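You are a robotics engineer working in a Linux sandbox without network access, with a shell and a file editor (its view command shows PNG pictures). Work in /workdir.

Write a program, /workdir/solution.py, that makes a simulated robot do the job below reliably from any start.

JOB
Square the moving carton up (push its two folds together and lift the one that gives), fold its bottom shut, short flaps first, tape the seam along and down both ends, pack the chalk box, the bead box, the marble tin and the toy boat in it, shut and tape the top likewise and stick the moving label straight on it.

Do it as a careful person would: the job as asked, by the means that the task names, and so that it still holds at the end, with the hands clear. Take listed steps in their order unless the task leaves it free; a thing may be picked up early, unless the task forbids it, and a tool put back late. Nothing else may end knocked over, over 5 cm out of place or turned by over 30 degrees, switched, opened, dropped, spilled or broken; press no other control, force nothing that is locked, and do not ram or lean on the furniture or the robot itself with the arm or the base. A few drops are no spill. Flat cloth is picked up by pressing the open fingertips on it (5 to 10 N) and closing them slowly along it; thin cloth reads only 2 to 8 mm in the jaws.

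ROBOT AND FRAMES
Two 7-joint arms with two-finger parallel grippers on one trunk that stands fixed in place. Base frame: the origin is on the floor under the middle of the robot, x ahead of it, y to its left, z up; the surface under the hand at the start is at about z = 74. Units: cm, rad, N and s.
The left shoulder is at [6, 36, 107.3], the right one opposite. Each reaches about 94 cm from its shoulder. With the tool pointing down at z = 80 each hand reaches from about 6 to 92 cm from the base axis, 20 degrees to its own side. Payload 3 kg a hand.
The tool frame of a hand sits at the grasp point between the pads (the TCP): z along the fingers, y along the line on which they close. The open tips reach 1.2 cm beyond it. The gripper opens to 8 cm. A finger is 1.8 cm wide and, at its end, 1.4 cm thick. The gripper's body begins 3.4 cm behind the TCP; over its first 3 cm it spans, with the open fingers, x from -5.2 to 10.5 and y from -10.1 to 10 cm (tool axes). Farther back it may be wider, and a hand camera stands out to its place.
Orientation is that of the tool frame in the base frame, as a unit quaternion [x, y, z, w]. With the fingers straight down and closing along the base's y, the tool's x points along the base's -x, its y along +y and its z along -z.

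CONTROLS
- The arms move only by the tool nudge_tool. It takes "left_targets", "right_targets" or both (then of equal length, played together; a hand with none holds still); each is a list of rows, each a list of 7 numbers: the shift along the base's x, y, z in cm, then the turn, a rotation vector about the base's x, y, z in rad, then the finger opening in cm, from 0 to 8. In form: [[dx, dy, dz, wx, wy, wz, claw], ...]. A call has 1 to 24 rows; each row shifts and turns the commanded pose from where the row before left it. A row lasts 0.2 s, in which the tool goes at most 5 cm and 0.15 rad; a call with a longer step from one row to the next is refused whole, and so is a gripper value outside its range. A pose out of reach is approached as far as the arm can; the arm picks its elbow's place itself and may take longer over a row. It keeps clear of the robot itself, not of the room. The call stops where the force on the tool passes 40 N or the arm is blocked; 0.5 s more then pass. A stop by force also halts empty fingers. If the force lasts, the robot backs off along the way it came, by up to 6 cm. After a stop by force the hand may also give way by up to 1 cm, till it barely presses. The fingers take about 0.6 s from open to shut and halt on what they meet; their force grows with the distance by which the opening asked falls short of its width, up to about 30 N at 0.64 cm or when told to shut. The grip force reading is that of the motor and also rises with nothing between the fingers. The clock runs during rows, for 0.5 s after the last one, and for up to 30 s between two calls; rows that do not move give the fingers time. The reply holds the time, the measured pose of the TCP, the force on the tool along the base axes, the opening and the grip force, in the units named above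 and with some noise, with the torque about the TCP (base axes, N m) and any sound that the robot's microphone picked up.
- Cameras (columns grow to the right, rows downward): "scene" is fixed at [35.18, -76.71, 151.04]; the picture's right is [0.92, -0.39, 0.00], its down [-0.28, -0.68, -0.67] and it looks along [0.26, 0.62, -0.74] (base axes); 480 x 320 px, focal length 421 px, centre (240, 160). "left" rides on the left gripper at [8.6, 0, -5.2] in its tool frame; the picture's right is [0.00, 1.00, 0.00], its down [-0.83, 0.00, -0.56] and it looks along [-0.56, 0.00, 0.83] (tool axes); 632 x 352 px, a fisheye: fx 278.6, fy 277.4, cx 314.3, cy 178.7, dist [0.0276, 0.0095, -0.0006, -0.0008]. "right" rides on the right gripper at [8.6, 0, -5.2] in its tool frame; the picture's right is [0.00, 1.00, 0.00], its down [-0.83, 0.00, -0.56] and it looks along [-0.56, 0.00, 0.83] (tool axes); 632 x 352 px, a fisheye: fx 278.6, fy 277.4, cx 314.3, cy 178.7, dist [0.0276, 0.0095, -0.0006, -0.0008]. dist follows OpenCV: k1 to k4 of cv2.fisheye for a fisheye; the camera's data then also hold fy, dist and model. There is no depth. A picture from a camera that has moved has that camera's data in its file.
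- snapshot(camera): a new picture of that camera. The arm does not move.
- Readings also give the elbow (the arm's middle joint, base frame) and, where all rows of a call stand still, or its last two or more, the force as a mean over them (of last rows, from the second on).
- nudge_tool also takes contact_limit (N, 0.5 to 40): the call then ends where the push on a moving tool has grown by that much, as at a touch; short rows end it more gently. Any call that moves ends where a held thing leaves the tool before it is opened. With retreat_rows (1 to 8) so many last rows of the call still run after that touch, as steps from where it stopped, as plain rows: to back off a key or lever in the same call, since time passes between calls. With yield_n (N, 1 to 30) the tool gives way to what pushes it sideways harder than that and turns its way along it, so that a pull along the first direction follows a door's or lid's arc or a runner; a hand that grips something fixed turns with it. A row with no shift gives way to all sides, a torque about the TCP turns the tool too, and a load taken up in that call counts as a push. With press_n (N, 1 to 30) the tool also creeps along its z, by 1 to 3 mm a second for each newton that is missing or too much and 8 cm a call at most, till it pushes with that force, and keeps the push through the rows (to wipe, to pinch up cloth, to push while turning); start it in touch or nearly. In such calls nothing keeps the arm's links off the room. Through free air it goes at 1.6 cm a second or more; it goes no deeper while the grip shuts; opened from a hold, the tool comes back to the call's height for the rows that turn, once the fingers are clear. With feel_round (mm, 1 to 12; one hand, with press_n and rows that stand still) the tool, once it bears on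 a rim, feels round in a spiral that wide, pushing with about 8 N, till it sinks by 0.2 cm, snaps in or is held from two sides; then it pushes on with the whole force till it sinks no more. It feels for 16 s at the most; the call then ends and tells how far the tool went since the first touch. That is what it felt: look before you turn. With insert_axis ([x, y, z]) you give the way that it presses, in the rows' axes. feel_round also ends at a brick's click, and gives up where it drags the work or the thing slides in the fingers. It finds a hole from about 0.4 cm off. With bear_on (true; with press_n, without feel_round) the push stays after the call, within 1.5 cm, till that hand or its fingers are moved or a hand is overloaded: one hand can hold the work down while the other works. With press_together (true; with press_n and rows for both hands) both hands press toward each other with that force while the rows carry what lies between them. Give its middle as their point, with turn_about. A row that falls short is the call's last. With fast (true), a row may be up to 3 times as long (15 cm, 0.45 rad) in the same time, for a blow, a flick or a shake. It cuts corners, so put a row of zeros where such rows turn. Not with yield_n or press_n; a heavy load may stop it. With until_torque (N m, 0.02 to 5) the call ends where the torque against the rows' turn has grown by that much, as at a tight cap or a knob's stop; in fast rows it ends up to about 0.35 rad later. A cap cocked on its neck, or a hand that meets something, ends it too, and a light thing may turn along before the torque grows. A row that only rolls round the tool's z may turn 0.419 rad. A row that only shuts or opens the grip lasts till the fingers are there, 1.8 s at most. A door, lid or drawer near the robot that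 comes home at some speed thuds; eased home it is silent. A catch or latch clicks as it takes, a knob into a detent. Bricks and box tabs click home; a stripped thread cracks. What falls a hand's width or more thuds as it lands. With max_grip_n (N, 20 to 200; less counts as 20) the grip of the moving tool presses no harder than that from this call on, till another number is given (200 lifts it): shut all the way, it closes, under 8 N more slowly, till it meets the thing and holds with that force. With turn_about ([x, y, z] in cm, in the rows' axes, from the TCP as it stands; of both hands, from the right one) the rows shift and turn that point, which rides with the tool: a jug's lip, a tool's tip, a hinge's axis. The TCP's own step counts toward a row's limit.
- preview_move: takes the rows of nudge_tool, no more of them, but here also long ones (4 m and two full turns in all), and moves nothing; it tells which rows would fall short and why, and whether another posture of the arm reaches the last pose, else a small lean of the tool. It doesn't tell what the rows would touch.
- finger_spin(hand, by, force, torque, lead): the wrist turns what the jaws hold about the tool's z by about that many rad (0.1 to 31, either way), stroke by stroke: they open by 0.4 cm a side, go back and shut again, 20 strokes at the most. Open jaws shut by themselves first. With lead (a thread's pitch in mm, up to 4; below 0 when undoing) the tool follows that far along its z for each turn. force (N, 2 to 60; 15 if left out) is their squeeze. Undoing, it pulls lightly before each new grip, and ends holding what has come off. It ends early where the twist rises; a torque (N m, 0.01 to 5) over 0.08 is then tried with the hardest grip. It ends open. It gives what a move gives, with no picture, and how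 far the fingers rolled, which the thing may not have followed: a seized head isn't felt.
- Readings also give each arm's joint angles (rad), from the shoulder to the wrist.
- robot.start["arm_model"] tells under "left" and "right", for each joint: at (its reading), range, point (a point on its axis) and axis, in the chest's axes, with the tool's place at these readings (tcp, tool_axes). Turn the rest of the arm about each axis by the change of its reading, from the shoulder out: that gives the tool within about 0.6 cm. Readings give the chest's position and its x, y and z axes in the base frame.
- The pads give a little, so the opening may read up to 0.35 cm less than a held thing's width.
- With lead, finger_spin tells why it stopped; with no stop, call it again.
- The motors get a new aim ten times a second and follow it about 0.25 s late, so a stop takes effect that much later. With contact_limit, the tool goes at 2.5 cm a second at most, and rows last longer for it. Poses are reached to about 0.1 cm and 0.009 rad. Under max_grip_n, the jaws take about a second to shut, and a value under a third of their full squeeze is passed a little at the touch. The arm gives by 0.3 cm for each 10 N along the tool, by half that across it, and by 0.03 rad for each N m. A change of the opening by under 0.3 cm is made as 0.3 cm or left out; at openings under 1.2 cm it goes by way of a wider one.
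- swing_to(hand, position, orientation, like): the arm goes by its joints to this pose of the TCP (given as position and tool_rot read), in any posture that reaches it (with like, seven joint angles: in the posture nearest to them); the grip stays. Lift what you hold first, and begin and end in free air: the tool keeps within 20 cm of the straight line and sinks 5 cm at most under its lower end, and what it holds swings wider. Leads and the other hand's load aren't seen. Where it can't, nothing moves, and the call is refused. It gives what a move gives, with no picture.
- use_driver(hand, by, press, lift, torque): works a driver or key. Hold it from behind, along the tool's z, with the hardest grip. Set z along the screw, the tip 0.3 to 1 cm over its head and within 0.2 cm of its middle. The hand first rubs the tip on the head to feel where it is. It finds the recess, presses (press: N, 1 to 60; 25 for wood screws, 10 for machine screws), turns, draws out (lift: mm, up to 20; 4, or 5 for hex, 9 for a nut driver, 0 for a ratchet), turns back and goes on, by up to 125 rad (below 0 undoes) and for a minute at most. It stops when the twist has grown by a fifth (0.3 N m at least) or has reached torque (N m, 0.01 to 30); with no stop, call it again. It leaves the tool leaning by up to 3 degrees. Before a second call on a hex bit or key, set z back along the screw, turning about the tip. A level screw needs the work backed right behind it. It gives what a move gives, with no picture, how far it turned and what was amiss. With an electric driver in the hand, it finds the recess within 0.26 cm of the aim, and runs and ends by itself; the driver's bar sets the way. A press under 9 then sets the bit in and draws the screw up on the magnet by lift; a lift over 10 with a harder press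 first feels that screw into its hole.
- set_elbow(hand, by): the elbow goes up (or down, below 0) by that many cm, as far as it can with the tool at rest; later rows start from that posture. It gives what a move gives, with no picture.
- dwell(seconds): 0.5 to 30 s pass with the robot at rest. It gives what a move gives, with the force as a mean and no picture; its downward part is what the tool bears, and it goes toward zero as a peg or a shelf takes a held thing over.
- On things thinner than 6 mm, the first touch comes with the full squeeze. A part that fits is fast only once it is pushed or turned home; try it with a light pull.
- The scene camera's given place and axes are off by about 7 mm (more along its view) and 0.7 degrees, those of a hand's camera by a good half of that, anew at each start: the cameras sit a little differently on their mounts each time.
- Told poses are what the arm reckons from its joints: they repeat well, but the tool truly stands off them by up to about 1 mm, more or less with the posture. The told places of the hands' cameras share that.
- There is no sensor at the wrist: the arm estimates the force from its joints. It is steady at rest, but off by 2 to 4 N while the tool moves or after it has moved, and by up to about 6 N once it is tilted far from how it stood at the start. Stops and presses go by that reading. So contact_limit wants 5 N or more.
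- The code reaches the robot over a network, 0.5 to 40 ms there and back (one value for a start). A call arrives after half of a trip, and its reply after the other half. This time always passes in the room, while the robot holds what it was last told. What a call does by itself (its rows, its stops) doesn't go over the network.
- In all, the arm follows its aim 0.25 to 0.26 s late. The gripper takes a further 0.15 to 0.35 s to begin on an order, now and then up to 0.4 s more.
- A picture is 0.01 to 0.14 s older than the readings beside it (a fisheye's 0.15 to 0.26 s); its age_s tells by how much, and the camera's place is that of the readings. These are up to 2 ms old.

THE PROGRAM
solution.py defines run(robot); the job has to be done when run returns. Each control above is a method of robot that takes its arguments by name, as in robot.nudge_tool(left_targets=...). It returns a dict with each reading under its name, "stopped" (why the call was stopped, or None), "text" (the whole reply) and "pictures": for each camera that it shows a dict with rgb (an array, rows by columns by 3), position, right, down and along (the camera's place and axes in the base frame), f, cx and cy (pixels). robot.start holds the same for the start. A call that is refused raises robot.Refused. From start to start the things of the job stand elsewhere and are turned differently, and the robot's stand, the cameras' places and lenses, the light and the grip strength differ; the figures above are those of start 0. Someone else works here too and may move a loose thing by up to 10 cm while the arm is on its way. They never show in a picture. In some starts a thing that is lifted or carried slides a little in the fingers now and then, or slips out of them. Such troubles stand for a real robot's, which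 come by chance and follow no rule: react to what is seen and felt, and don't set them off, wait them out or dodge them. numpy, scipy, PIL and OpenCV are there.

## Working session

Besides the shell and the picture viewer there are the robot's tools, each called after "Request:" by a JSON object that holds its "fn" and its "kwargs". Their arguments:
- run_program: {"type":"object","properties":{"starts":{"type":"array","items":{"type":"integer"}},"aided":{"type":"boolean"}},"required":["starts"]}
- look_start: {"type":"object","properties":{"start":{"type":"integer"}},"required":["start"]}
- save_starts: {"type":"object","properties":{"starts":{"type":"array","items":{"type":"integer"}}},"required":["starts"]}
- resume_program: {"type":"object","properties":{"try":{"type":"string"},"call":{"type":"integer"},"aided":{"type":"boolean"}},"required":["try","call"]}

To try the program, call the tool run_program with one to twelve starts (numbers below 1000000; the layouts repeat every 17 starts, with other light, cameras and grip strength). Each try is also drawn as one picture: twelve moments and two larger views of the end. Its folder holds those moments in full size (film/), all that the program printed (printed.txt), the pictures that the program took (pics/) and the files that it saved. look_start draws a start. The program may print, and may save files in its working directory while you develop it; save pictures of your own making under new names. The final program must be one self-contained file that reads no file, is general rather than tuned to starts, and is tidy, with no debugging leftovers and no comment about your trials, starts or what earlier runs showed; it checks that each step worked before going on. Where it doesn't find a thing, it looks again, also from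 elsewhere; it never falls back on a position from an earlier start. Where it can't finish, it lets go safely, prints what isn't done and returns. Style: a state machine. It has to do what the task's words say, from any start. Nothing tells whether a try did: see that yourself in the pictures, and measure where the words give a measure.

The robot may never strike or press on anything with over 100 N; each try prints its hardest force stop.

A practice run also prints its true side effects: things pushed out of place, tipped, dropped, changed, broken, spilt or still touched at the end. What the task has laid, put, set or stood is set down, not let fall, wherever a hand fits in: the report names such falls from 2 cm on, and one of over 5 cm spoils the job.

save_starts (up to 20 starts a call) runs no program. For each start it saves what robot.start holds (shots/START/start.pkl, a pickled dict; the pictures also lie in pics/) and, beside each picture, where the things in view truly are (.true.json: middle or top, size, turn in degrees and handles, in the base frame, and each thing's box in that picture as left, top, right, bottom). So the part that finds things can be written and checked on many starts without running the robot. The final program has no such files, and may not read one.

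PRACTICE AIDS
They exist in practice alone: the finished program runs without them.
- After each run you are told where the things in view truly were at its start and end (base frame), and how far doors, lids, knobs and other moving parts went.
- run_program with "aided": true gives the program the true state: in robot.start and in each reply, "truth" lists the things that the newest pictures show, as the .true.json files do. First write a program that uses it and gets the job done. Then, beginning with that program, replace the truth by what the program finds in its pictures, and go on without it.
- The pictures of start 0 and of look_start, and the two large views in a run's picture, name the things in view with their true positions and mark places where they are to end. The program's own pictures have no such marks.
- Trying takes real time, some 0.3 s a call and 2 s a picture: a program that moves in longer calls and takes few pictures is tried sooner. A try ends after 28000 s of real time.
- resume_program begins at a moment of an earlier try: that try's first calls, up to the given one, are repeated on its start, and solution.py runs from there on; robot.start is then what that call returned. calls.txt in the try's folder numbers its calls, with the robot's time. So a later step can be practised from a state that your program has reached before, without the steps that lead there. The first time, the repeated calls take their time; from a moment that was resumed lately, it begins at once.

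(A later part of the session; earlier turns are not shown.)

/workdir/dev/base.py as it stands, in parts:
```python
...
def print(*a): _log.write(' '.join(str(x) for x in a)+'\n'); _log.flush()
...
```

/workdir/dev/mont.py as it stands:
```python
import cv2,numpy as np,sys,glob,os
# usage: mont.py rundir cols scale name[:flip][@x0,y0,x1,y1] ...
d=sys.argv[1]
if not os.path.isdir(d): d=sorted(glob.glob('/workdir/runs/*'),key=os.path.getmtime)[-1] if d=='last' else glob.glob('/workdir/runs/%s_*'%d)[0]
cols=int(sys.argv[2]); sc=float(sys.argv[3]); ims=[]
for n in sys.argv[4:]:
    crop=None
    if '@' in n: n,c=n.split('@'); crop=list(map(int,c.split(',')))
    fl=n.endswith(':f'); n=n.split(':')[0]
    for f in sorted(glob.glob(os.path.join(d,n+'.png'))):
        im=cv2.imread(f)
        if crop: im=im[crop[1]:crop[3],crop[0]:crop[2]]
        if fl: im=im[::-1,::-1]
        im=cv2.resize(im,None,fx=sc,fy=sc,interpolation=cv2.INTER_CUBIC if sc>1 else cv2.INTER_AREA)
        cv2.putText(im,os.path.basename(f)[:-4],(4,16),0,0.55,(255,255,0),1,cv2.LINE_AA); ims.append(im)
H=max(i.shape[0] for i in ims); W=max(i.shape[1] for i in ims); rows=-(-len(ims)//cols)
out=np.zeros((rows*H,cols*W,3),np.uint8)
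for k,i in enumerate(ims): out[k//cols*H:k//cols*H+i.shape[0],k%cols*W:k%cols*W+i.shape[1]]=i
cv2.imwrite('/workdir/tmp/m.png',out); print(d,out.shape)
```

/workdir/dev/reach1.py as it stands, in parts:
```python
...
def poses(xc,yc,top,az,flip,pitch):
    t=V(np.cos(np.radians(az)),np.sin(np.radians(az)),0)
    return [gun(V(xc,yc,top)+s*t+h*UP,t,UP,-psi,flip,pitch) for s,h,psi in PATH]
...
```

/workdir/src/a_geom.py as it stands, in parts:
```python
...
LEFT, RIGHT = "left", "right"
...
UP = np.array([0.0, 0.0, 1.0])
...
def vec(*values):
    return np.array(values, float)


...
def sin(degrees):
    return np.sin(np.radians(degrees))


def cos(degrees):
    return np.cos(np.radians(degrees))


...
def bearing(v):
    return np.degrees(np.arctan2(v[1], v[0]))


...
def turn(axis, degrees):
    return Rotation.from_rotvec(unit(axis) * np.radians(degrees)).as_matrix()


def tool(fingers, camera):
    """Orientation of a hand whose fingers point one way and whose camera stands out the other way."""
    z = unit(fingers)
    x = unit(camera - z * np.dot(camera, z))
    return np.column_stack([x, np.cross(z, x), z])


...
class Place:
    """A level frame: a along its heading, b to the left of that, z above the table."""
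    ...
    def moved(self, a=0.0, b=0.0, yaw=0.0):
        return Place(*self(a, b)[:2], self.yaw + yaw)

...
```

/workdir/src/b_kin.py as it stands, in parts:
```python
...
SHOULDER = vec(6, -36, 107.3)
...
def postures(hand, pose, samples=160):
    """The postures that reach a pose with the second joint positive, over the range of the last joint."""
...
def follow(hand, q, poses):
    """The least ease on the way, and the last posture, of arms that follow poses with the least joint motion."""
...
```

```bash
cd /workdir; for n in 017 023 025 026 028 038 041; do echo "=== $n"; sed -n '/^def run/,$p' runs/${n}_start5/solution.py; done
```

```text
=== 017
def run(robot):
    b=Bot(robot)
    c=b.truth['moving carton']; o=V(*c['centre'][:2],74); Y=Rz(c['yaw']); e1,e2,up=Y.T
    W=lambda a,z,d=0: o+a*e1+z*up+d*e2
    RL=frame(-up,x=-e1); RR=rot(e2,5)@RL
    EL=V(-.9,0,1.2); ER=V(.9,0,1.2)
    HULL=np.array([[-.9,0,1.2],[-3.2,0,-3.4],[-5.2,0,-4],[-5.2,0,-7.5]])
    tl=lambda a,z,Rm=RL:(W(a,z)-Rm@EL,Rm,5); tr=lambda a,z,Rm=RR:(W(a,z)-Rm@ER,Rm,5)
    b.go({L:[tl(-12,16),tl(-12,2)],R:[tr(27,16),tr(27,2)]})
    b.go({L:[tl(-12,.15),tl(-11.1,.15)],R:[tr(27,.8),tr(26.1,.8)]},step=1,hold=2,log=False)
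    def poses(th,s,dz,gap=0):
        t=np.radians(th); lam=np.interp(th,[35,70],[0,24]); Rl=rot(e2,-lam)@RL
        z=.15+1.8*np.sin(np.radians(lam))+(0.2 if lam else 0); a=-11-.35*np.sin(t)
        n=-np.sin(t)*e1+np.cos(t)*up
        P=W(a,z)+(HULL[1:]-EL)@Rl.T; d=((P-W(-11,.35))@n-.35).min()
        if d<0: a+=d/np.sin(t)
        cx=11+15*np.cos(t)+.35*np.sin(t)+(dz*np.tan(t-np.pi/2) if th>90 else 0)
        return tl(a+s-gap,z,Rl),tr(cx-s+gap,0.28+15*np.sin(t)-dz)
    def path(pts,step,name=None):
        ps=[poses(*p) for p in pts]
        b.go({L:[p[0] for p in ps],R:[p[1] for p in ps]},step=step,hold=2); b.ang('scene',name)
    path([(2,1.1,0),(5,1.1,0)],.12)
    path([(10,.8,0),(15,.55,0),(25,.35,0),(35,.2,0),(45,.1,0)],.5,'a45')
    path([(35,0,0),(25,0,0),(14,0,0,.3),(12,0,0,.8),(12,0,1.8,.8)],.7)
    path([(14,0,1.8),(20,.2,1.8),(30,.2,1.8),(45,.2,1.8)],.7)
    path([(55,.1,1.8),(65,.1,1.8),(75,.1,1.8)],.7,'a75')
    path([(85,.1,1.8),(95,.1,1.8)],.7,'a95')
    path([(105,.1,1.8),(115,.1,1.8)],.7,'a115')
    b.snap(L,'l1'); b.snap(R,'r1')
    path([(105,0,1.8),(95,0,1.8),(85,0,1.8),(80,0,1.8,1)],.7,'a80')
    b.take(robot.dwell(seconds=5)); b.ang()
=== 023
def run(robot):
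    b=Bot(robot); b.showq=True
    o=V(53.3,-6.8,74); e1,e2,up=Rz(-92).T; th=np.radians(71.4)
    w=np.cos(th)*e1+np.sin(th)*up
    crease=o+.35*up+15*w+.175*up-5.05*e2-6*e1
    b.go({L:[(b.cp[L]+V(0,6,20),)],R:[(b.cp[R]+V(0,-6,14),),(V(55,-38,105),DOWN)]})
    gam=10
    R0=rot(e1,-gam)@frame(e2,y=up)
    def hand(c,a,back=0,cl=0,yaw=0):
        Rm=Rz(yaw)@rot(e1,-a)@R0; return c-(5.8+back)*Rm[:,2],Rm,cl
    A=unit([-1,1,0]); B=unit([1,1,0]); C=V(56,-5,91.5)
    end=C+7.675*B+6*A
    seq=[hand(crease+12*up,0,5,5),hand(crease,0,5,5),hand(crease,0,0,5)]
    lift=[hand(crease+4*up,10),hand(crease*.7+end*.3+9*up,30),hand(end+6*up,60,yaw=15),hand(end+3*up,82,yaw=47),hand(end+.1*up,80,yaw=47)]
    enter(b,L,seq+lift)
    b.go({L:seq[1:]},step=2); b.grip(L,0)
    b.go({L:lift},step=3,turn=.12,hold=2); b.ang('scene','a')
    P=C-7.675*B+.9*B+(5-6)*A+5.8*up; RR=frame(-up,x=-A)
    enter(b,R,[(P+10*up,RR),(P,RR),(C-7.675*B-6*A+5.8*rot(A,-75)@up,rot(A,-75)@RR)])
    b.move(R,P,RR,5); b.ang('scene','b'); b.grip(R,0); b.ang('scene','c')
    print(b.R(L))
=== 025
def run(robot):
    b=Bot(robot); b.claw={L:0,R:0}
    A=unit([-1,1,0]); B=unit([1,1,0])
    pl=b.cp[L].copy(); t0=np.radians(88)
    b.grip(L,8,log=False); b.by(L,8*UP,log=False); b.by(R,1.5*UP,hold=3); b.ang()
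    b.take(robot.dwell(seconds=20)); b.ang()
    b.by(R,-1.2*UP,hold=3); b.ang()
    def shear(th):
        t=np.radians(th); return pl+.4*UP-15*(np.cos(t)-np.cos(t0))*A+15.35*(np.sin(t)-np.sin(t0))*B
    def wall(): return b.truth['moving carton left wall']['now'] if 'moving carton left wall' in b.truth else 180-b.truth['moving carton back wall']['now']
    w=wall()
    b.move(L,shear(w)+8*UP,log=False); b.move(L,shear(w),log=False); b.grip(L,0,log=False)
    b.go({L:[(shear(t),) for t in np.arange(w,135,4)]},step=2,hold=2); b.ang()
    b.take(robot.dwell(seconds=30)); b.log([L]); b.ang()
    b.go({L:[(shear(t),) for t in np.arange(130,88,-4)]},step=2,hold=2); b.ang()
    b.grip(L,8,log=False); b.by(L,8*UP,log=False); b.by(R,1.2*UP,hold=3); b.ang()
    b.take(robot.dwell(seconds=20)); b.ang()
    b.by(R,-1.2*UP,hold=3); b.ang(); w=wall()
    b.move(L,shear(w)+8*UP,log=False); b.move(L,shear(w),log=False); b.grip(L,0,log=False)
    b.move(L,shear(90)); b.ang()
    ax={L:A,R:-A}; P={h:b.cp[h]-5.8*UP for h in ax}; R0={h:b.cR[h].copy() for h in ax}
    def bend(h,a): M=rot(ax[h],a); return P[h]+M@(5.8*UP),M@R0[h]
    b.showq=True
    for a in (20,40,55):
        b.go({h:[bend(h,x) for x in (a-10,a)] for h in ax},hold=2); b.ang('scene','a%d'%a); print('   tq',b.last['left_wrist_torque'],b.last['right_wrist_torque'])
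    b.go({h:[bend(h,x) for x in (45,35,25)] for h in ax},hold=2); b.ang()
    b.go({h:[(None,None,8)] for h in ax},hold=4); b.ang()
=== 026
def run(robot):
    b=Bot(robot)
    A=unit([-1,1,0]); B=unit([1,1,0]); O=V(53,-.8,91.6)
    b.go({h:[(b.cp[h]-6*b.cR[h][:,2],)] for h in (L,R)}); b.ang()
    N={L:A,R:-A}; P={h:O+11*N[h] for h in N}
    fp=lambda h,th,r,dz=0,out=0:(fold_pose(P[h],N[h],th,r)[0]+dz*UP+out*N[h],fold_pose(P[h],N[h],th,r)[1],0)
    b.go({h:[fp(h,0,6,8,2),fp(h,0,6,0,2)] for h in N}); b.ang('scene','s0'); b.snap(L,'l0'); b.snap(R,'r0'); b.tell('bottom flap')
    def arc(a0,a1,name=None):
        ths=np.linspace(a0,a1,int(abs(a1-a0)/8)+2)
        b.go({h:[fp(h,t,np.interp(t,[0,60,100,130],[6,5,4,3.2])) for t in ths] for h in N},step=1.2,hold=2); b.ang('scene',name)
    def rel():
        b.go({h:[(b.cp[h]+8*UP,)] for h in N},step=1.5,hold=2); b.ang()
    arc(0,45,'s45'); arc(45,90,'s90'); arc(90,30); 
    arc(30,110,'s110'); arc(110,50)
    arc(50,130,'s130'); arc(130,70); rel(); b.snap(L,'l1'); b.snap(R,'r1')
=== 028
def run(robot):
    b=Bot(robot); b.claw={L:0,R:0}
    A=unit([-1,1,0]); B=unit([1,1,0]); O=V(52.9,-.8,91.7)
    N={L:B,R:-B}; P={h:O+7.5*N[h] for h in N}
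    def fp(h,th,r,dz=0,out=0):
        p,Rm=fold_pose(P[h],N[h],th,r,np.interp(th,[0,60],[0,28])); return p+dz*UP+out*N[h],Rm,0
    b.go({h:[(b.cp[h]+6*UP+8*s*A,)] for h,s in ((L,1),(R,-1))})
    RH=frame(-UP,x=-B); hold=lambda z,c=8:(O-4.3*B+(z+1.2)*UP,RH,c)
    b.go({L:[fp(L,-25,5.5,10,5),fp(L,-25,5.5,0,2)],R:[hold(14),hold(6)]}); b.snap(R,'r0')
    b.go({R:[hold(3)]},step=1,hold=2); b.ang()
    b.go({R:[hold(-.5)]},step=1,hold=2); b.ang('scene','s0'); b.snap(R,'r1')
    def arc(h,a0,a1,name=None):
        ths=np.linspace(a0,a1,int(abs(a1-a0)/8)+2)
        b.go({h:[fp(h,t,np.interp(t,[0,60,100],[6,4.5,4])) for t in ths]},step=.8,hold=2); b.ang('scene',name)
    arc(L,-25,0); arc(L,0,20,'s20'); b.snap(L,'l1'); arc(L,20,45); arc(L,45,65,'s65')
    b.go({R:[hold(3),hold(10)]},step=1.5,hold=2); b.ang()
    arc(L,65,92)
    b.go({R:[fp(R,-25,5.5,8,2),fp(R,-25,5.5,0,2)]}); b.ang()
    arc(R,-25,0); arc(R,0,30); arc(R,30,60); arc(R,60,92,'s90'); b.snap(R,'r2')
    b.go({h:[(b.cp[h]+10*UP+2*N[h],)] for h in N},step=1.5,hold=2); b.ang(); b.snap(L,'l2')
=== 038
def run(robot):
    b=Bot(robot); b.claw={L:0,R:0}; b.showq=True
    b.go({h:[(b.cp[h]+8*UP+s*10*B,frame(-UP,x=s*B))] for h,s in ((L,1),(R,-1))})
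    tobranch(b,R); tobranch(b,L)
    G=Rz(-1); gp=V(56.6,-42.5,78)+G@V(-5,-1.67,0); Rg=G@Ry(-26)@Rz(180)@DOWN
    way=[(gp+30*UP,Rg,6),(gp-8*Rg[:,2],Rg,6),(gp,Rg,6)]
    enter(b,R,way); b.go({R:way[:2]},hold=2); b.go({R:way[2:]},step=1.5,hold=2); b.grip(R,0,hold=4); b.snap(R,'g0'); b.tell('gun')
    b.by(R,V(0,0,25),step=3,hold=3); b.snap(R,'g1'); b.tell('gun')
    w=track(); J=joint_path(R,[g(*x[:3]) for x in w])
    lean=lambda d:frame(-UP*np.cos(np.radians(d))-A*np.sin(np.radians(d)),x=A)
    RH=lean(25); tip=lambda a,z:(O+a*A+z*UP-RH@V(.9,0,1.2),RH,7)
    enter(b,L,[tip(8,14),tip(8,0),tip(8,4)])
    b.go({L:[tip(8,12),tip(8,6)]}); b.go({L:[tip(8,1)]},step=1,hold=2)
    b.go({L:[tip(8,-.7)]},step=.3,hold=3)
    q0=J[0][1]; p,Rm=g(*w[0][:3]); Q=all_ik(R,p+12*UP,Rm); q1=Q[np.argmin(np.linalg.norm(Q-q0,axis=1))]
    for q in route(b,R,q1,GUNPTS,floor=96)+[q0]:
        x,X=fk(q)[:2]; b.swing(R,x,X,like=q)
    b.ang('scene','s0'); b.snap(R,'r0'); b.tell('gun')
    F0=b.F(R); deep=0
    for i,q in J[1:22]:
        a,z,ps,t=w[i]; n=A*np.cos(np.radians(t))+UP*np.sin(np.radians(t))
        for k in range(6 if i==1 else 2):
            p,Rm=g(a,z,ps); t0=b.last['t']; swingq(b,R,p-deep*n,Rm,q); F=b.F(R)-F0; f=F@n
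            print('#',b.n,i,'a%.1f z%.1f ps%.0f deep %.2f f %.1f'%(a,z,ps,deep,f),'FAB',V(F@A,F@B,F[2]),'tq %.2f'%(V(*b.last['right_wrist_torque'])@B),'dt %.1f'%(b.last['t']-t0),extra(b))
            deep+=np.clip((9-f)*.03,-.3,.25)
            if f>6: break
    b.ang('scene','s1'); b.snap(R,'r1'); b.tell('gun'); b.snap(L,'l1')
=== 041
def run(robot):
    global O
    O=O+.35*A
    b=Bot(robot); b.claw={L:7,R:0}; F0=b.F(R)+V(1.4,-1.4,0); T0=V(*b.last['right_wrist_torque'])@B; b.showq=True
    def rep(w,see):
        F=b.F(R)-F0; e=extra(b)
        print('#',b.n,w,'F',V(F@A,F@B,F[2]),'tq %.2f'%(V(*b.last['right_wrist_torque'])@B-T0),'o%.2f'%b.last['right_opening'],V(*b.last['right_joint angles']).round(1),roller(b) if see else '',e)
    def at(*w,step=.5,see=False):
        b.go({R:[g(*x) for x in w]},step=step,turn=.08,hold=2,log=False); rep(w[-1],see)
    at((-13,-5.5,-65),(-12.1,-5.5,-65)); at((-12.1,-3,-70),(-12.1,0,-75),see=True); at((-12.1,1.2,-75),(-12,2,-75))
    w=[(-12+1*k,2,-75+80*k) for k in np.linspace(0,1,13)]
    P=[g(*x) for x in w]+[g(*x[:3]) for x in track()[17:]]; J=[q for i,q in joint_path(R,P) if i==12][-1]
    q=V(*b.last['right_joint angles'])
    for k in np.linspace(0,1,7)[1:]:
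        p,Rm=g(-12+k,2,-75+80*k); Q=all_ik(R,p,Rm,400); qq=Q[np.argmin(np.linalg.norm(Q-(q+(J-q)*k),axis=1))]
        swingq(b,R,p,Rm,qq); rep(k,False)
    at((-11,.75,5),step=.3); at((-1,.75,10),step=1)
    RS=frame(-UP,x=B)
    b.go({L:[(b.cp[L]+5*UP,),(W(10,22,8),RS,0)]})
    at((5,.75,15),step=1); at((11,.75,22),step=1); at((12,1.2,30),(13,1,45),(13.4,0,85),step=2)
    b.go({L:[(W(-3,18,8),),(W(-3,5,4),),(W(-3,5,1.6),)]}); b.go({L:[(W(-3,5,.5),)]},step=.3,hold=2); b.ang()
    at((12.4,-.3,85),step=.3); at((12.0,-.3,85),step=.3,see=True); at((12.0,-3,85)); at((12.0,-5.5,85),see=True); b.snap('scene','a')
    for ps in (70,60,50,40,30): at((12.4,-5.5,ps))
    for a in (13,14,16,18,20,23): at((a,-5.5,30))
    b.go({L:[(W(-3,8,8),),(W(-3,24,8),)]}); at((23,6,30),step=2); b.snap('scene','b')
    b.by(R,V(0,-30,15))
    for k,(e,t) in enumerate(((W(27,0,10),W(11,0,-3)),(W(-22,3,14),W(-11,0,-3)))):
        P=look_pose(e,t,B if k==0 else B)
        for yy in (B,-B,UP,-UP):
            P=look_pose(e,t,yy); Q=all_ik(L,*P)
            if len(Q) and comfort(Q).max()>.1: break
        b.by(L,15*UP); b.swing(L,*P,like=Q[np.argmax(comfort(Q))]); b.snap(L,'l%d'%k)
        b.by(R,V(0,-20,0))
```

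View /workdir/start0/pics/000_scene.png

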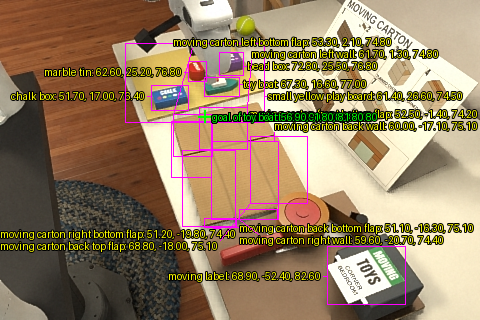

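```bash
cd /workdir; python3 dev/mont.py runs/042_start17 2 1 l1 r1 l2 r2 r3; ls runs/042_start17; cat runs/042_start17/log.txt | cut -c1-200
```

```text
runs/042_start17 (1056, 1264, 3)
calls.txt
film
film.png
l1.pkl
l1.png
l2.pkl
l2.png
log.txt
pics
printed.txt
r1.pkl
r1.png
r2.pkl
r2.png
r3.pkl
r3.png
solution.py
start.pkl
#1 3s sw L[52.6 21.1 100.2] F[-1.0 0.4 -2.0] o8.0 q[-0.9 0.2 1.3 2.1 -0.3 1.3 0.4] 
#2 5s sw L[42.0 24.9 112.0] F[-0.4 -0.7 -1.1] o8.0 q[-1.7 0.8 2.2 2.3 -0.4 1.5 0.8] 
#3 8s sw R[49.8 -12.3 102.7] F[2.3 -0.3 1.7] o8.0 q[-0.7 0.1 1.3 2.1 -0.3 1.3 0.7] 
#4 10s sw R[42.0 -25.1 112.0] F[0.9 0.1 1.6] o8.0 q[-1.7 0.8 2.2 2.3 -0.4 1.5 0.8] 
#7 13s L[60.0 22.0 112.0] F[-0.7 1.5 -0.6] o8.0 q[-0.9 0.6 1.6 1.8 -0.9 1.7 -0.8] R[60.1 -21.9 112.0] F[-1.0 -1.1 1.4] o8.0 q[-0.9 0.7 1.6 1.8 -0.9 1.7 -0.7] 
   A bbf=0 btf=0 bw=178 ftf=0 lbf=0 lw=2 ([61.4, -2.2, 74.2], -95.0, 0)
#10 16s L[52.0 38.1 112.0] F[-1.2 0.2 -1.0] o8.0 q[-1.7 1.0 2.0 2.2 -0.9 1.6 -0.9] R[60.8 -9.5 89.2] F[-1.8 0.5 0.3] o8.0 q[-0.5 0.8 1.1 1.9 -0.8 1.0 1.1] 
#11 18s R[60.8 -9.5 77.2] F[1.2 0.5 0.8] o8.0 q[-0.4 1.0 0.9 1.9 -1.0 0.8 1.1] 
#12 19s R[60.8 -9.5 76.6] F[-5.4 -5.4 19.6] o8.0 q[-0.4 1.0 0.9 1.9 -1.0 0.8 1.2] 
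#13 21s R[57.2 -9.5 76.5] F[8.9 -1.0 15.8] o8.0 q[-0.4 0.9 0.9 2.0 -1.1 0.8 1.1] 
#14 23s R[56.7 -9.6 100.2] F[-0.4 0.4 3.3] o8.0 q[-0.8 0.6 1.4 2.0 -0.7 1.1 0.9] 
   A bbf=0 btf=0 bw=178 fbf=0 ftf=0 lbf=0 ltf=0 lw=2 ([57.0, -2.2, 74.2], -91.0, 0)
wanted [56.7 -2.2 74. ] -90.0
```

View /workdir/tmp/m.png

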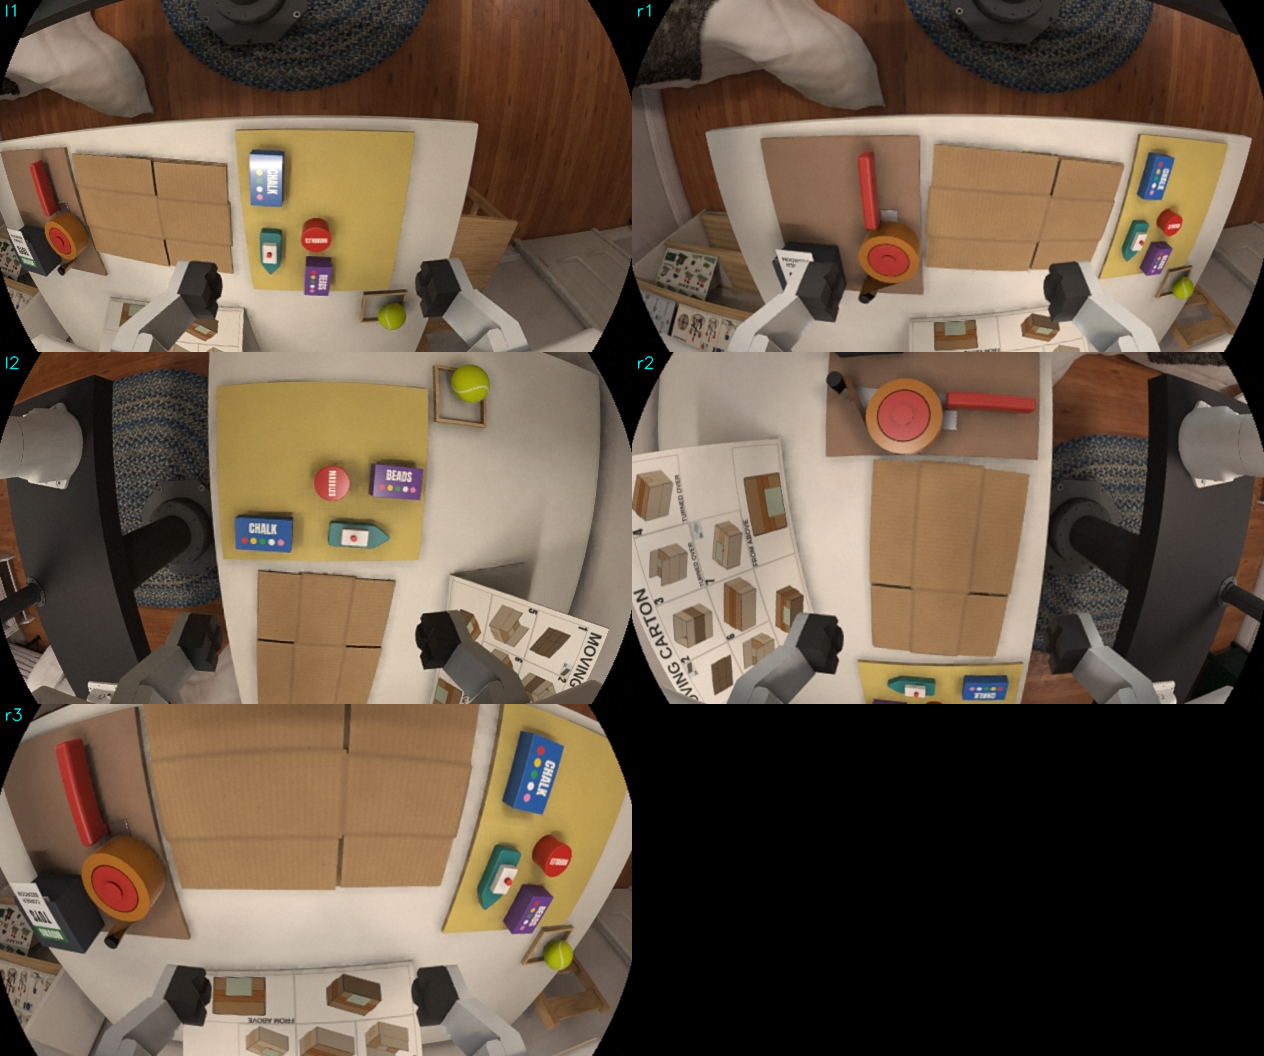

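```bash
cd /workdir; python3 - <<'E'
import cv2,numpy as np
ims=[]
for s in (18,19,20,21,23,24,25):
    ims.append(np.hstack([cv2.resize(cv2.imread(f'runs/042_start{s}/{n}.png'),None,fx=.62,fy=.62,interpolation=cv2.INTER_AREA) for n in ('l1','r1','r2')]))
cv2.imwrite('tmp/m.png',np.vstack(ims))
E
python3 dev/lay.py | cut -c1-260
```

```text
0 {'movcar': (61.4, -2.2, -95.0), 'plaboa': (61.4, 26.6, -91.0)}
1 {'movcar': (67.8, -7.0, -84.0)}
2 {'movcar': (48.2, 5.6, -72.0), 'plaboa': (52.1, 38.6, -91.0)}
3 {'movcar': (65.5, 13.1, -96.0), 'tapgun': (63.5, -20.5, -2.0), 'plaboa': (63.3, -29.1, -92.0)}
4 {'movcar': (56.8, 9.7, -86.0), 'plaboa': (54.4, 42.3, 172.0), 'tapgun': (58.0, -25.5, 3.0)}
5 {'movcar': (53.4, -5.2, -92.0), 'tapgun': (56.6, -42.5, -1.0), 'plaboa': (56.6, -51.0, -91.0)}
6 {'movcar': (63.3, 2.5, -69.0), 'tapgun': (67.6, -33.8, -2.0), 'plaboa': (67.0, 32.0, -90.0)}
7 {'movcar': (47.8, 3.0, -80.0), 'plaboa': (52.6, 36.6, 9.0), 'carlea': (82.3, 5.7, -92.0), 'tapgun': (51.4, -31.6, 2.0)}
8 {'movcar': (71.0, -7.5, -90.0), 'plaboa': (74.6, 29.6, -3.0)}
9 {'movcar': (51.9, -3.7, -13.0), 'tapgun': (59.7, -36.7, 1.0), 'plaboa': (56.9, 28.5, -90.0)}
10 {'movcar': (66.1, 11.4, -84.0), 'plaboa': (62.4, 47.9, 170.0), 'tapgun': (64.5, -24.6, 4.0)}
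11 {'movcar': (61.1, -1.1, -90.0), 'plaboa': (62.0, 27.0, -90.0), 'tapgun': (62.3, -35.4, -3.0)}
12 {'movcar': (56.5, 1.3, -95.0), 'tapgun': (62.3, -32.9, 2.0), 'plaboa': (62.7, -41.5, -88.0)}
13 {'plaboa': (59.5, 37.0, -90.0)}
14 {'movcar': (60.6, -2.2, -93.0), 'tapgun': (64.9, -36.5, -4.0), 'plaboa': (64.4, -45.0, -94.0)}
15 {'movcar': (61.0, 2.5, -90.0), 'tapgun': (62.8, -30.6, 4.0), 'plaboa': (61.7, 34.7, -176.0)}
16 {'movcar': (56.5, 13.8, -81.0), 'tapgun': (61.8, -20.3, 0.0), 'plaboa': (62.0, -28.8, -90.0)}
(900, 1240, 3)
```

```bash
cd /workdir; cp tmp/m.png tmp/lay.png; python3 - <<'E'
import cv2,numpy as np
ims=[]
for s in (18,19,20,21,23,24,25):
    ims.append(np.hstack([cv2.resize(cv2.imread(f'runs/042_start{s}/{n}.png'),None,fx=.62,fy=.62,interpolation=cv2.INTER_AREA) for n in ('l1','r1','r2')]))
cv2.imwrite('tmp/m.png',np.vstack(ims))
E
```

```text
(no output)
```

View /workdir/tmp/m.png

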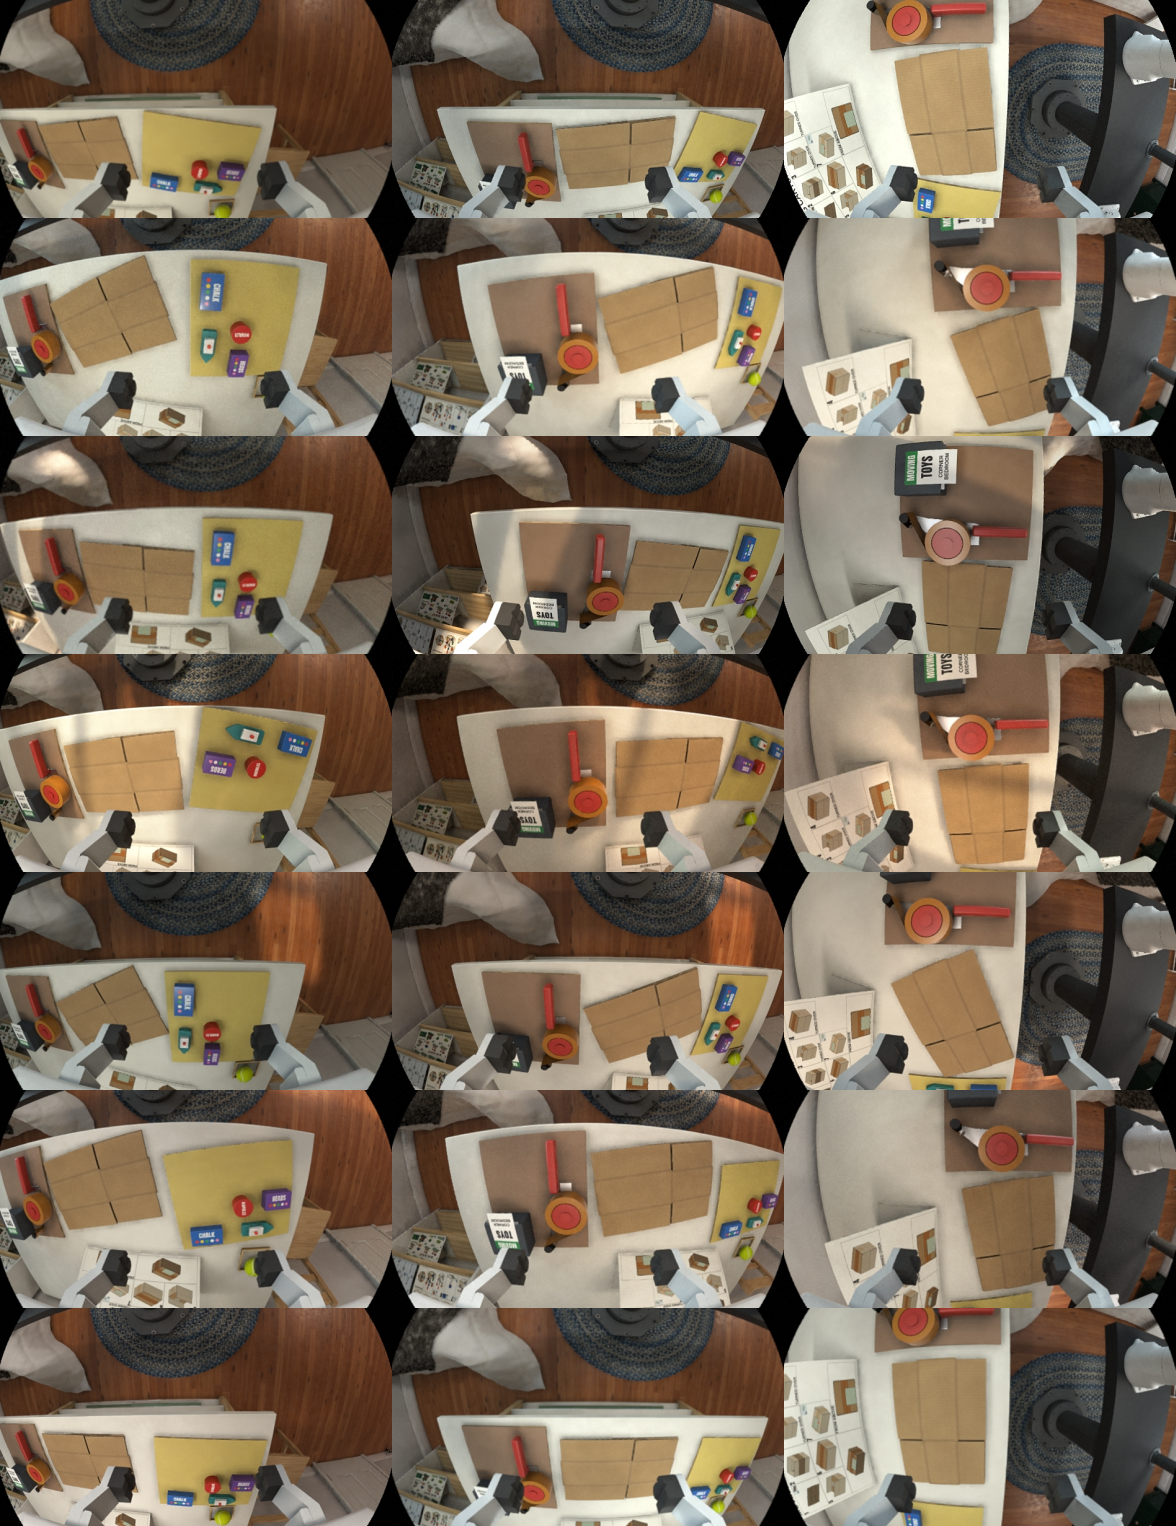

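View /workdir/tmp/lay.png

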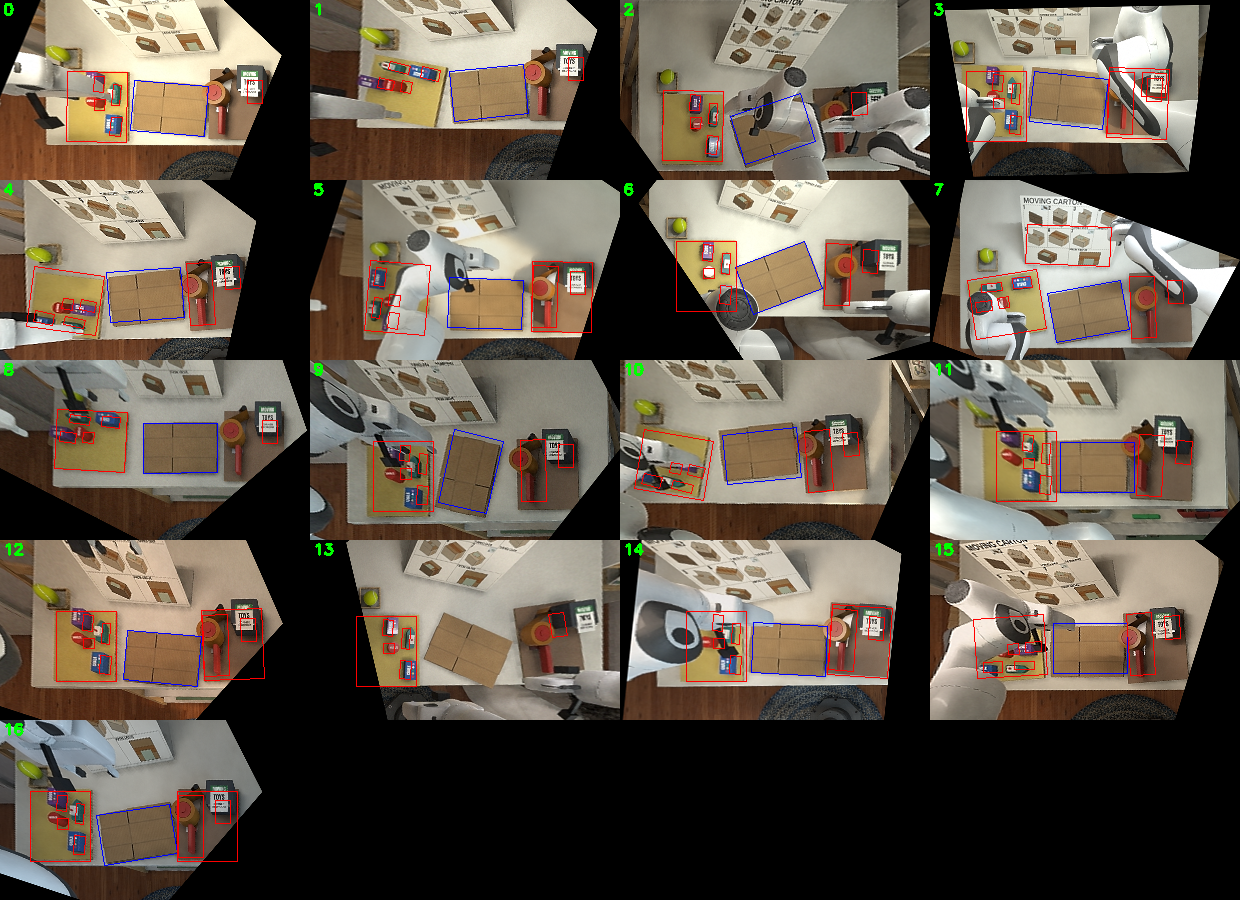

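```bash
cd /workdir; cat > dev/lib.py <<'E'
import glob,sys,os,pickle,json
exec(''.join(open(f).read() for f in sorted(glob.glob('/workdir/src/[a-y]_*.py'))))
np.set_printoptions(precision=1, suppress=True, linewidth=220)
def best(hand,poses):
    q=postures(hand,poses[0])
    if not len(q): return -9,None,None
    r,e=follow(hand,q,poses); i=np.argmax(r); return r[i],q[i],e[i]
E
cat > tmp/t.py <<'E'
exec(open('/workdir/dev/lib.py').read())
X,Y=vec(1,0,0),vec(0,1,0)
GT=turn(Y,-27)@np.diag([1.,-1,-1])
def gun(F,a,z,ps):
    G=turn(F.b,ps)@np.column_stack([-UP,-F.a,F.b]); return F(a,0,z)-G@vec(19.05,-3.3,0),G@GT
for top in (17.9,11):
  for O in ((50,-12),(50,7),(60,-3),(70,-14),(70,5)):
    row=[]
    for az in (105,115,125,135,145):
        F=Place(*O,az); lo=top<12
        p1=[gun(F,-16,top+8,-60),gun(F,-12.5,top-5,-60 if lo else -65),gun(F,-12.5,top+2,-75)]
        p2=[gun(F,-11,top+1,5),gun(F,11,top+1,22),gun(F,13,top,72),gun(F,12.5,top-5,72),gun(F,12.5,top-5,30),gun(F,18,top+5,30)]
        row.append('%d: %5.2f %5.2f'%(az,best(RIGHT,p1)[0],best(RIGHT,p2)[0]))
    print(top,O,' | '.join(row))
print('flip')
def flip(F,side,sense,up0,inc,yaw=0,h=8.9,lift=9):
    out=[]
    for t in np.linspace(0,1,13):
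        G=F.moved(yaw=yaw*t); n=side*G.a; i=inc*np.cos(np.pi*t)
        z=-n*cos(i)-UP*sin(i); R=turn(G.a,sense*180*t)@tool(z,UP*up0)
        out.append((G(side*12.5,0,h+lift*min(1,3*np.sin(np.pi*t))),R))
    return out
for O in ((50,-12),(50,7),(60,-3),(70,-14),(70,5)):
  for az in (90,105,120,135):
    F=Place(*O,az); s=''
    for sense in (1,-1):
        s+=' | s%d '%sense
        for h,side in ((LEFT,1),(RIGHT,-1)):
            s+=' '+h[0]+' '+' '.join('%5.2f'%max(-1,best(h,flip(F,side,sense,u,35))[0]) for u in (1,-1))
    print(O,az,s)
E
python3 tmp/t.py
```

```text
17.9 (50, -12) 105:  0.56  0.18 | 115:  0.65  0.25 | 125:  0.67  0.26 | 135:  0.68  0.15 | 145:  0.70 -0.01
17.9 (50, 7) 105:  0.50 -0.22 | 115:  0.73 -0.16 | 125:  0.59 -0.02 | 135:  0.64  0.10 | 145:  0.69  0.22
17.9 (60, -3) 105:  0.65  0.07 | 115:  0.63  0.18 | 125:  0.68  0.29 | 135:  0.69  0.40 | 145:  0.59  0.32
17.9 (70, -14) 105:  0.65  0.36 | 115:  0.68  0.44 | 125:  0.64  0.32 | 135: -9.00  0.26 | 145: -9.00 -0.02
17.9 (70, 5) 105:  0.67 -2.31 | 115:  0.63  0.01 | 125:  0.69  0.17 | 135: -9.00  0.27 | 145: -9.00  0.27
11 (50, -12) 105:  0.58  0.16 | 115:  0.65  0.21 | 125:  0.68  0.27 | 135:  0.70  0.25 | 145:  0.70  0.13
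11 (50, 7) 105:  0.47 -0.24 | 115:  0.69 -0.17 | 125:  0.61 -0.03 | 135:  0.65  0.06 | 145:  0.69  0.15
11 (60, -3) 105:  0.64  0.05 | 115:  0.62  0.15 | 125:  0.68  0.25 | 135:  0.71  0.30 | 145:  0.43  0.20
11 (70, -14) 105:  0.68  0.32 | 115:  0.70  0.38 | 125:  0.50  0.32 | 135: -9.00  0.11 | 145: -9.00 -0.28
11 (70, 5) 105:  0.67 -6.64 | 115:  0.58 -0.02 | 125:  0.59  0.13 | 135: -9.00  0.20 | 145: -9.00  0.13
flip
(50, -12) 90  | s1  l  0.08  0.45 r -1.00  0.41 | s-1  l  0.48  0.04 r  0.39 -0.48
(50, -12) 105  | s1  l -0.12  0.16 r -1.00  0.45 | s-1  l  0.17 -0.37 r  0.44 -0.65
(50, -12) 120  | s1  l -0.40 -0.35 r -1.00  0.47 | s-1  l -0.35 -0.59 r  0.46 -0.81
(50, -12) 135  | s1  l -0.82 -0.87 r -1.00  0.52 | s-1  l -0.70 -0.70 r  0.51 -0.99
(50, 7) 90  | s1  l -1.00  0.44 r -0.04  0.55 | s-1  l  0.43 -0.40 r  0.54 -0.16
(50, 7) 105  | s1  l  0.09  0.30 r -1.00  0.53 | s-1  l  0.31  0.04 r  0.51 -0.45
(50, 7) 120  | s1  l -0.13 -0.10 r -1.00  0.54 | s-1  l -0.19 -0.65 r  0.52 -0.67
(50, 7) 135  | s1  l -0.50 -0.36 r -1.00  0.52 | s-1  l -0.36 -0.72 r  0.51 -0.91
(60, -3) 90  | s1  l -1.00  0.58 r -1.00  0.54 | s-1  l  0.54 -0.35 r  0.52 -0.42
(60, -3) 105  | s1  l  0.08  0.26 r -1.00  0.55 | s-1  l  0.37  0.07 r  0.55 -0.65
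(60, -3) 120  | s1  l -0.17  0.05 r -1.00  0.54 | s-1  l  0.05 -0.50 r  0.54 -0.90
(60, -3) 135  | s1  l -0.51 -0.46 r -1.00 -1.00 | s-1  l -0.47 -0.58 r -1.00 -1.00
(70, -14) 90  | s1  l -1.00  0.59 r -1.00  0.57 | s-1  l  0.56 -0.41 r  0.55 -0.64
(70, -14) 105  | s1  l  0.03  0.53 r -1.00  0.29 | s-1  l  0.50  0.03 r  0.29 -0.93
(70, -14) 120  | s1  l -0.20 -0.02 r -1.00 -1.00 | s-1  l -0.02 -0.31 r -1.00 -1.00
(70, -14) 135  | s1  l -0.65 -0.52 r -1.00 -1.00 | s-1  l -0.52 -0.55 r -1.00 -1.00
(70, 5) 90  | s1  l -1.00  0.60 r -1.00  0.63 | s-1  l  0.57 -0.55 r  0.60 -0.46
(70, 5) 105  | s1  l -1.00  0.64 r -1.00  0.38 | s-1  l  0.61 -0.27 r  0.38 -0.79
(70, 5) 120  | s1  l  0.02  0.34 r -1.00 -1.00 | s-1  l  0.35  0.01 r -1.00 -1.00
(70, 5) 135  | s1  l -0.24 -0.12 r -1.00 -1.00 | s-1  l -0.12 -0.60 r -1.00 -1.00
```

```bash
cd /workdir; cat > tmp/t.py <<'E'
exec(open('/workdir/dev/lib.py').read())
def flip(F,side,sense,up0,inc,mid,h=8.9,lift=9):
    out=[]
    for yaw,roll,i,z in [(0,0,inc,h),(.5,0,inc,h+4),(1,10,inc*.8,h+8)]+[(1,r,inc*.8*cos(r),h+lift) for r in range(30,151,20)]+[(1,170,-inc*.8,h+8),(.5,180,-inc,h+4),(0,180,-inc,h)]:
        G=F.moved(yaw=yaw*(mid-F.yaw)); n=side*G.a
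        zz=-n*cos(i)-UP*sin(i); R=turn(G.a,sense*roll)@tool(zz,UP*up0)
        out.append((G(side*12.5,0,z),R))
    return out
for O in ((50,-12),(50,7),(60,-3),(70,-14),(70,5)):
  az=np.clip(bearing(vec(*O,0)-SHOULDER)+98,118,140)
  for inc,mid in ((45,90),(45,100),(60,90),(60,100),(60,110)):
    F=Place(*O,az); s=''
    for sense in (1,-1):
        s+=' | s%d '%sense
        for h,side in ((LEFT,1),(RIGHT,-1)):
            s+=' '+h[0]+' '+' '.join('%5.2f'%max(-1,best(h,flip(F,side,sense,u,inc,mid))[0]) for u in (1,-1))
    print(O,'%.0f'%az,inc,mid,s)
E
python3 tmp/t.py
```

```text
(50, -12) 127 45 90  | s1  l -0.29  0.10 r -1.00  0.38 | s-1  l  0.11 -0.44 r  0.38 -0.88
(50, -12) 127 45 100  | s1  l -0.30  0.07 r -1.00  0.42 | s-1  l  0.07 -0.60 r  0.43 -0.87
(50, -12) 127 60 90  | s1  l -0.09  0.11 r -1.00  0.26 | s-1  l  0.12 -0.09 r  0.25 -0.82
(50, -12) 127 60 100  | s1  l -0.37  0.11 r -1.00  0.30 | s-1  l  0.09 -0.37 r  0.28 -0.81
(50, -12) 127 60 110  | s1  l -0.64 -0.18 r -1.00  0.33 | s-1  l -0.18 -0.57 r  0.35 -0.81
(50, 7) 140 45 90  | s1  l -0.55 -0.02 r -1.00  0.39 | s-1  l -0.01 -0.50 r  0.34 -0.99
(50, 7) 140 45 100  | s1  l -0.29 -0.12 r -1.00  0.47 | s-1  l -0.13 -0.29 r  0.48 -0.97
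(50, 7) 140 60 90  | s1  l -0.17 -0.08 r -1.00  0.22 | s-1  l -0.09 -0.50 r  0.22 -0.89
(50, 7) 140 60 100  | s1  l -0.19 -0.17 r -1.00  0.31 | s-1  l -0.17 -0.37 r  0.29 -0.88
(50, 7) 140 60 110  | s1  l -0.30 -0.22 r -1.00  0.37 | s-1  l -0.22 -0.63 r  0.35 -0.87
(60, -3) 129 45 90  | s1  l -0.25  0.26 r -1.00  0.47 | s-1  l  0.26 -0.59 r  0.46 -1.00
(60, -3) 129 45 100  | s1  l -0.20  0.22 r -1.00  0.49 | s-1  l  0.24 -0.36 r  0.48 -1.00
(60, -3) 129 60 90  | s1  l -0.17  0.22 r -1.00  0.35 | s-1  l  0.26 -0.17 r  0.35 -0.94
(60, -3) 129 60 100  | s1  l -0.08  0.23 r -1.00  0.41 | s-1  l  0.17 -0.09 r  0.42 -0.94
(60, -3) 129 60 110  | s1  l -0.30  0.18 r -1.00  0.46 | s-1  l  0.14 -0.31 r  0.45 -0.93
(70, -14) 118 45 90  | s1  l -0.29  0.44 r -1.00  0.50 | s-1  l  0.40 -0.29 r  0.49 -1.00
(70, -14) 118 45 100  | s1  l -0.16  0.45 r -1.00  0.56 | s-1  l  0.40 -0.16 r  0.56 -1.00
(70, -14) 118 60 90  | s1  l -0.29  0.26 r -1.00  0.48 | s-1  l  0.25 -0.24 r  0.46 -1.00
(70, -14) 118 60 100  | s1  l -0.12  0.22 r -1.00  0.47 | s-1  l  0.25 -0.13 r  0.47 -1.00
(70, -14) 118 60 110  | s1  l -0.36 -0.09 r -1.00 -1.00 | s-1  l  0.03 -0.32 r -1.00 -1.00
(70, 5) 131 45 90  | s1  l -0.45  0.42 r -1.00 -1.00 | s-1  l  0.38 -0.39 r -1.00 -1.00
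(70, 5) 131 45 100  | s1  l -0.26  0.43 r -1.00 -1.00 | s-1  l  0.39 -0.25 r -1.00 -1.00
(70, 5) 131 60 90  | s1  l -0.35  0.40 r -1.00 -1.00 | s-1  l  0.40 -0.34 r -1.00 -1.00
(70, 5) 131 60 100  | s1  l -0.20  0.37 r -1.00 -1.00 | s-1  l  0.37 -0.19 r -1.00 -1.00
(70, 5) 131 60 110  | s1  l -0.09  0.33 r -1.00 -1.00 | s-1  l  0.34 -0.09 r -1.00 -1.00
```

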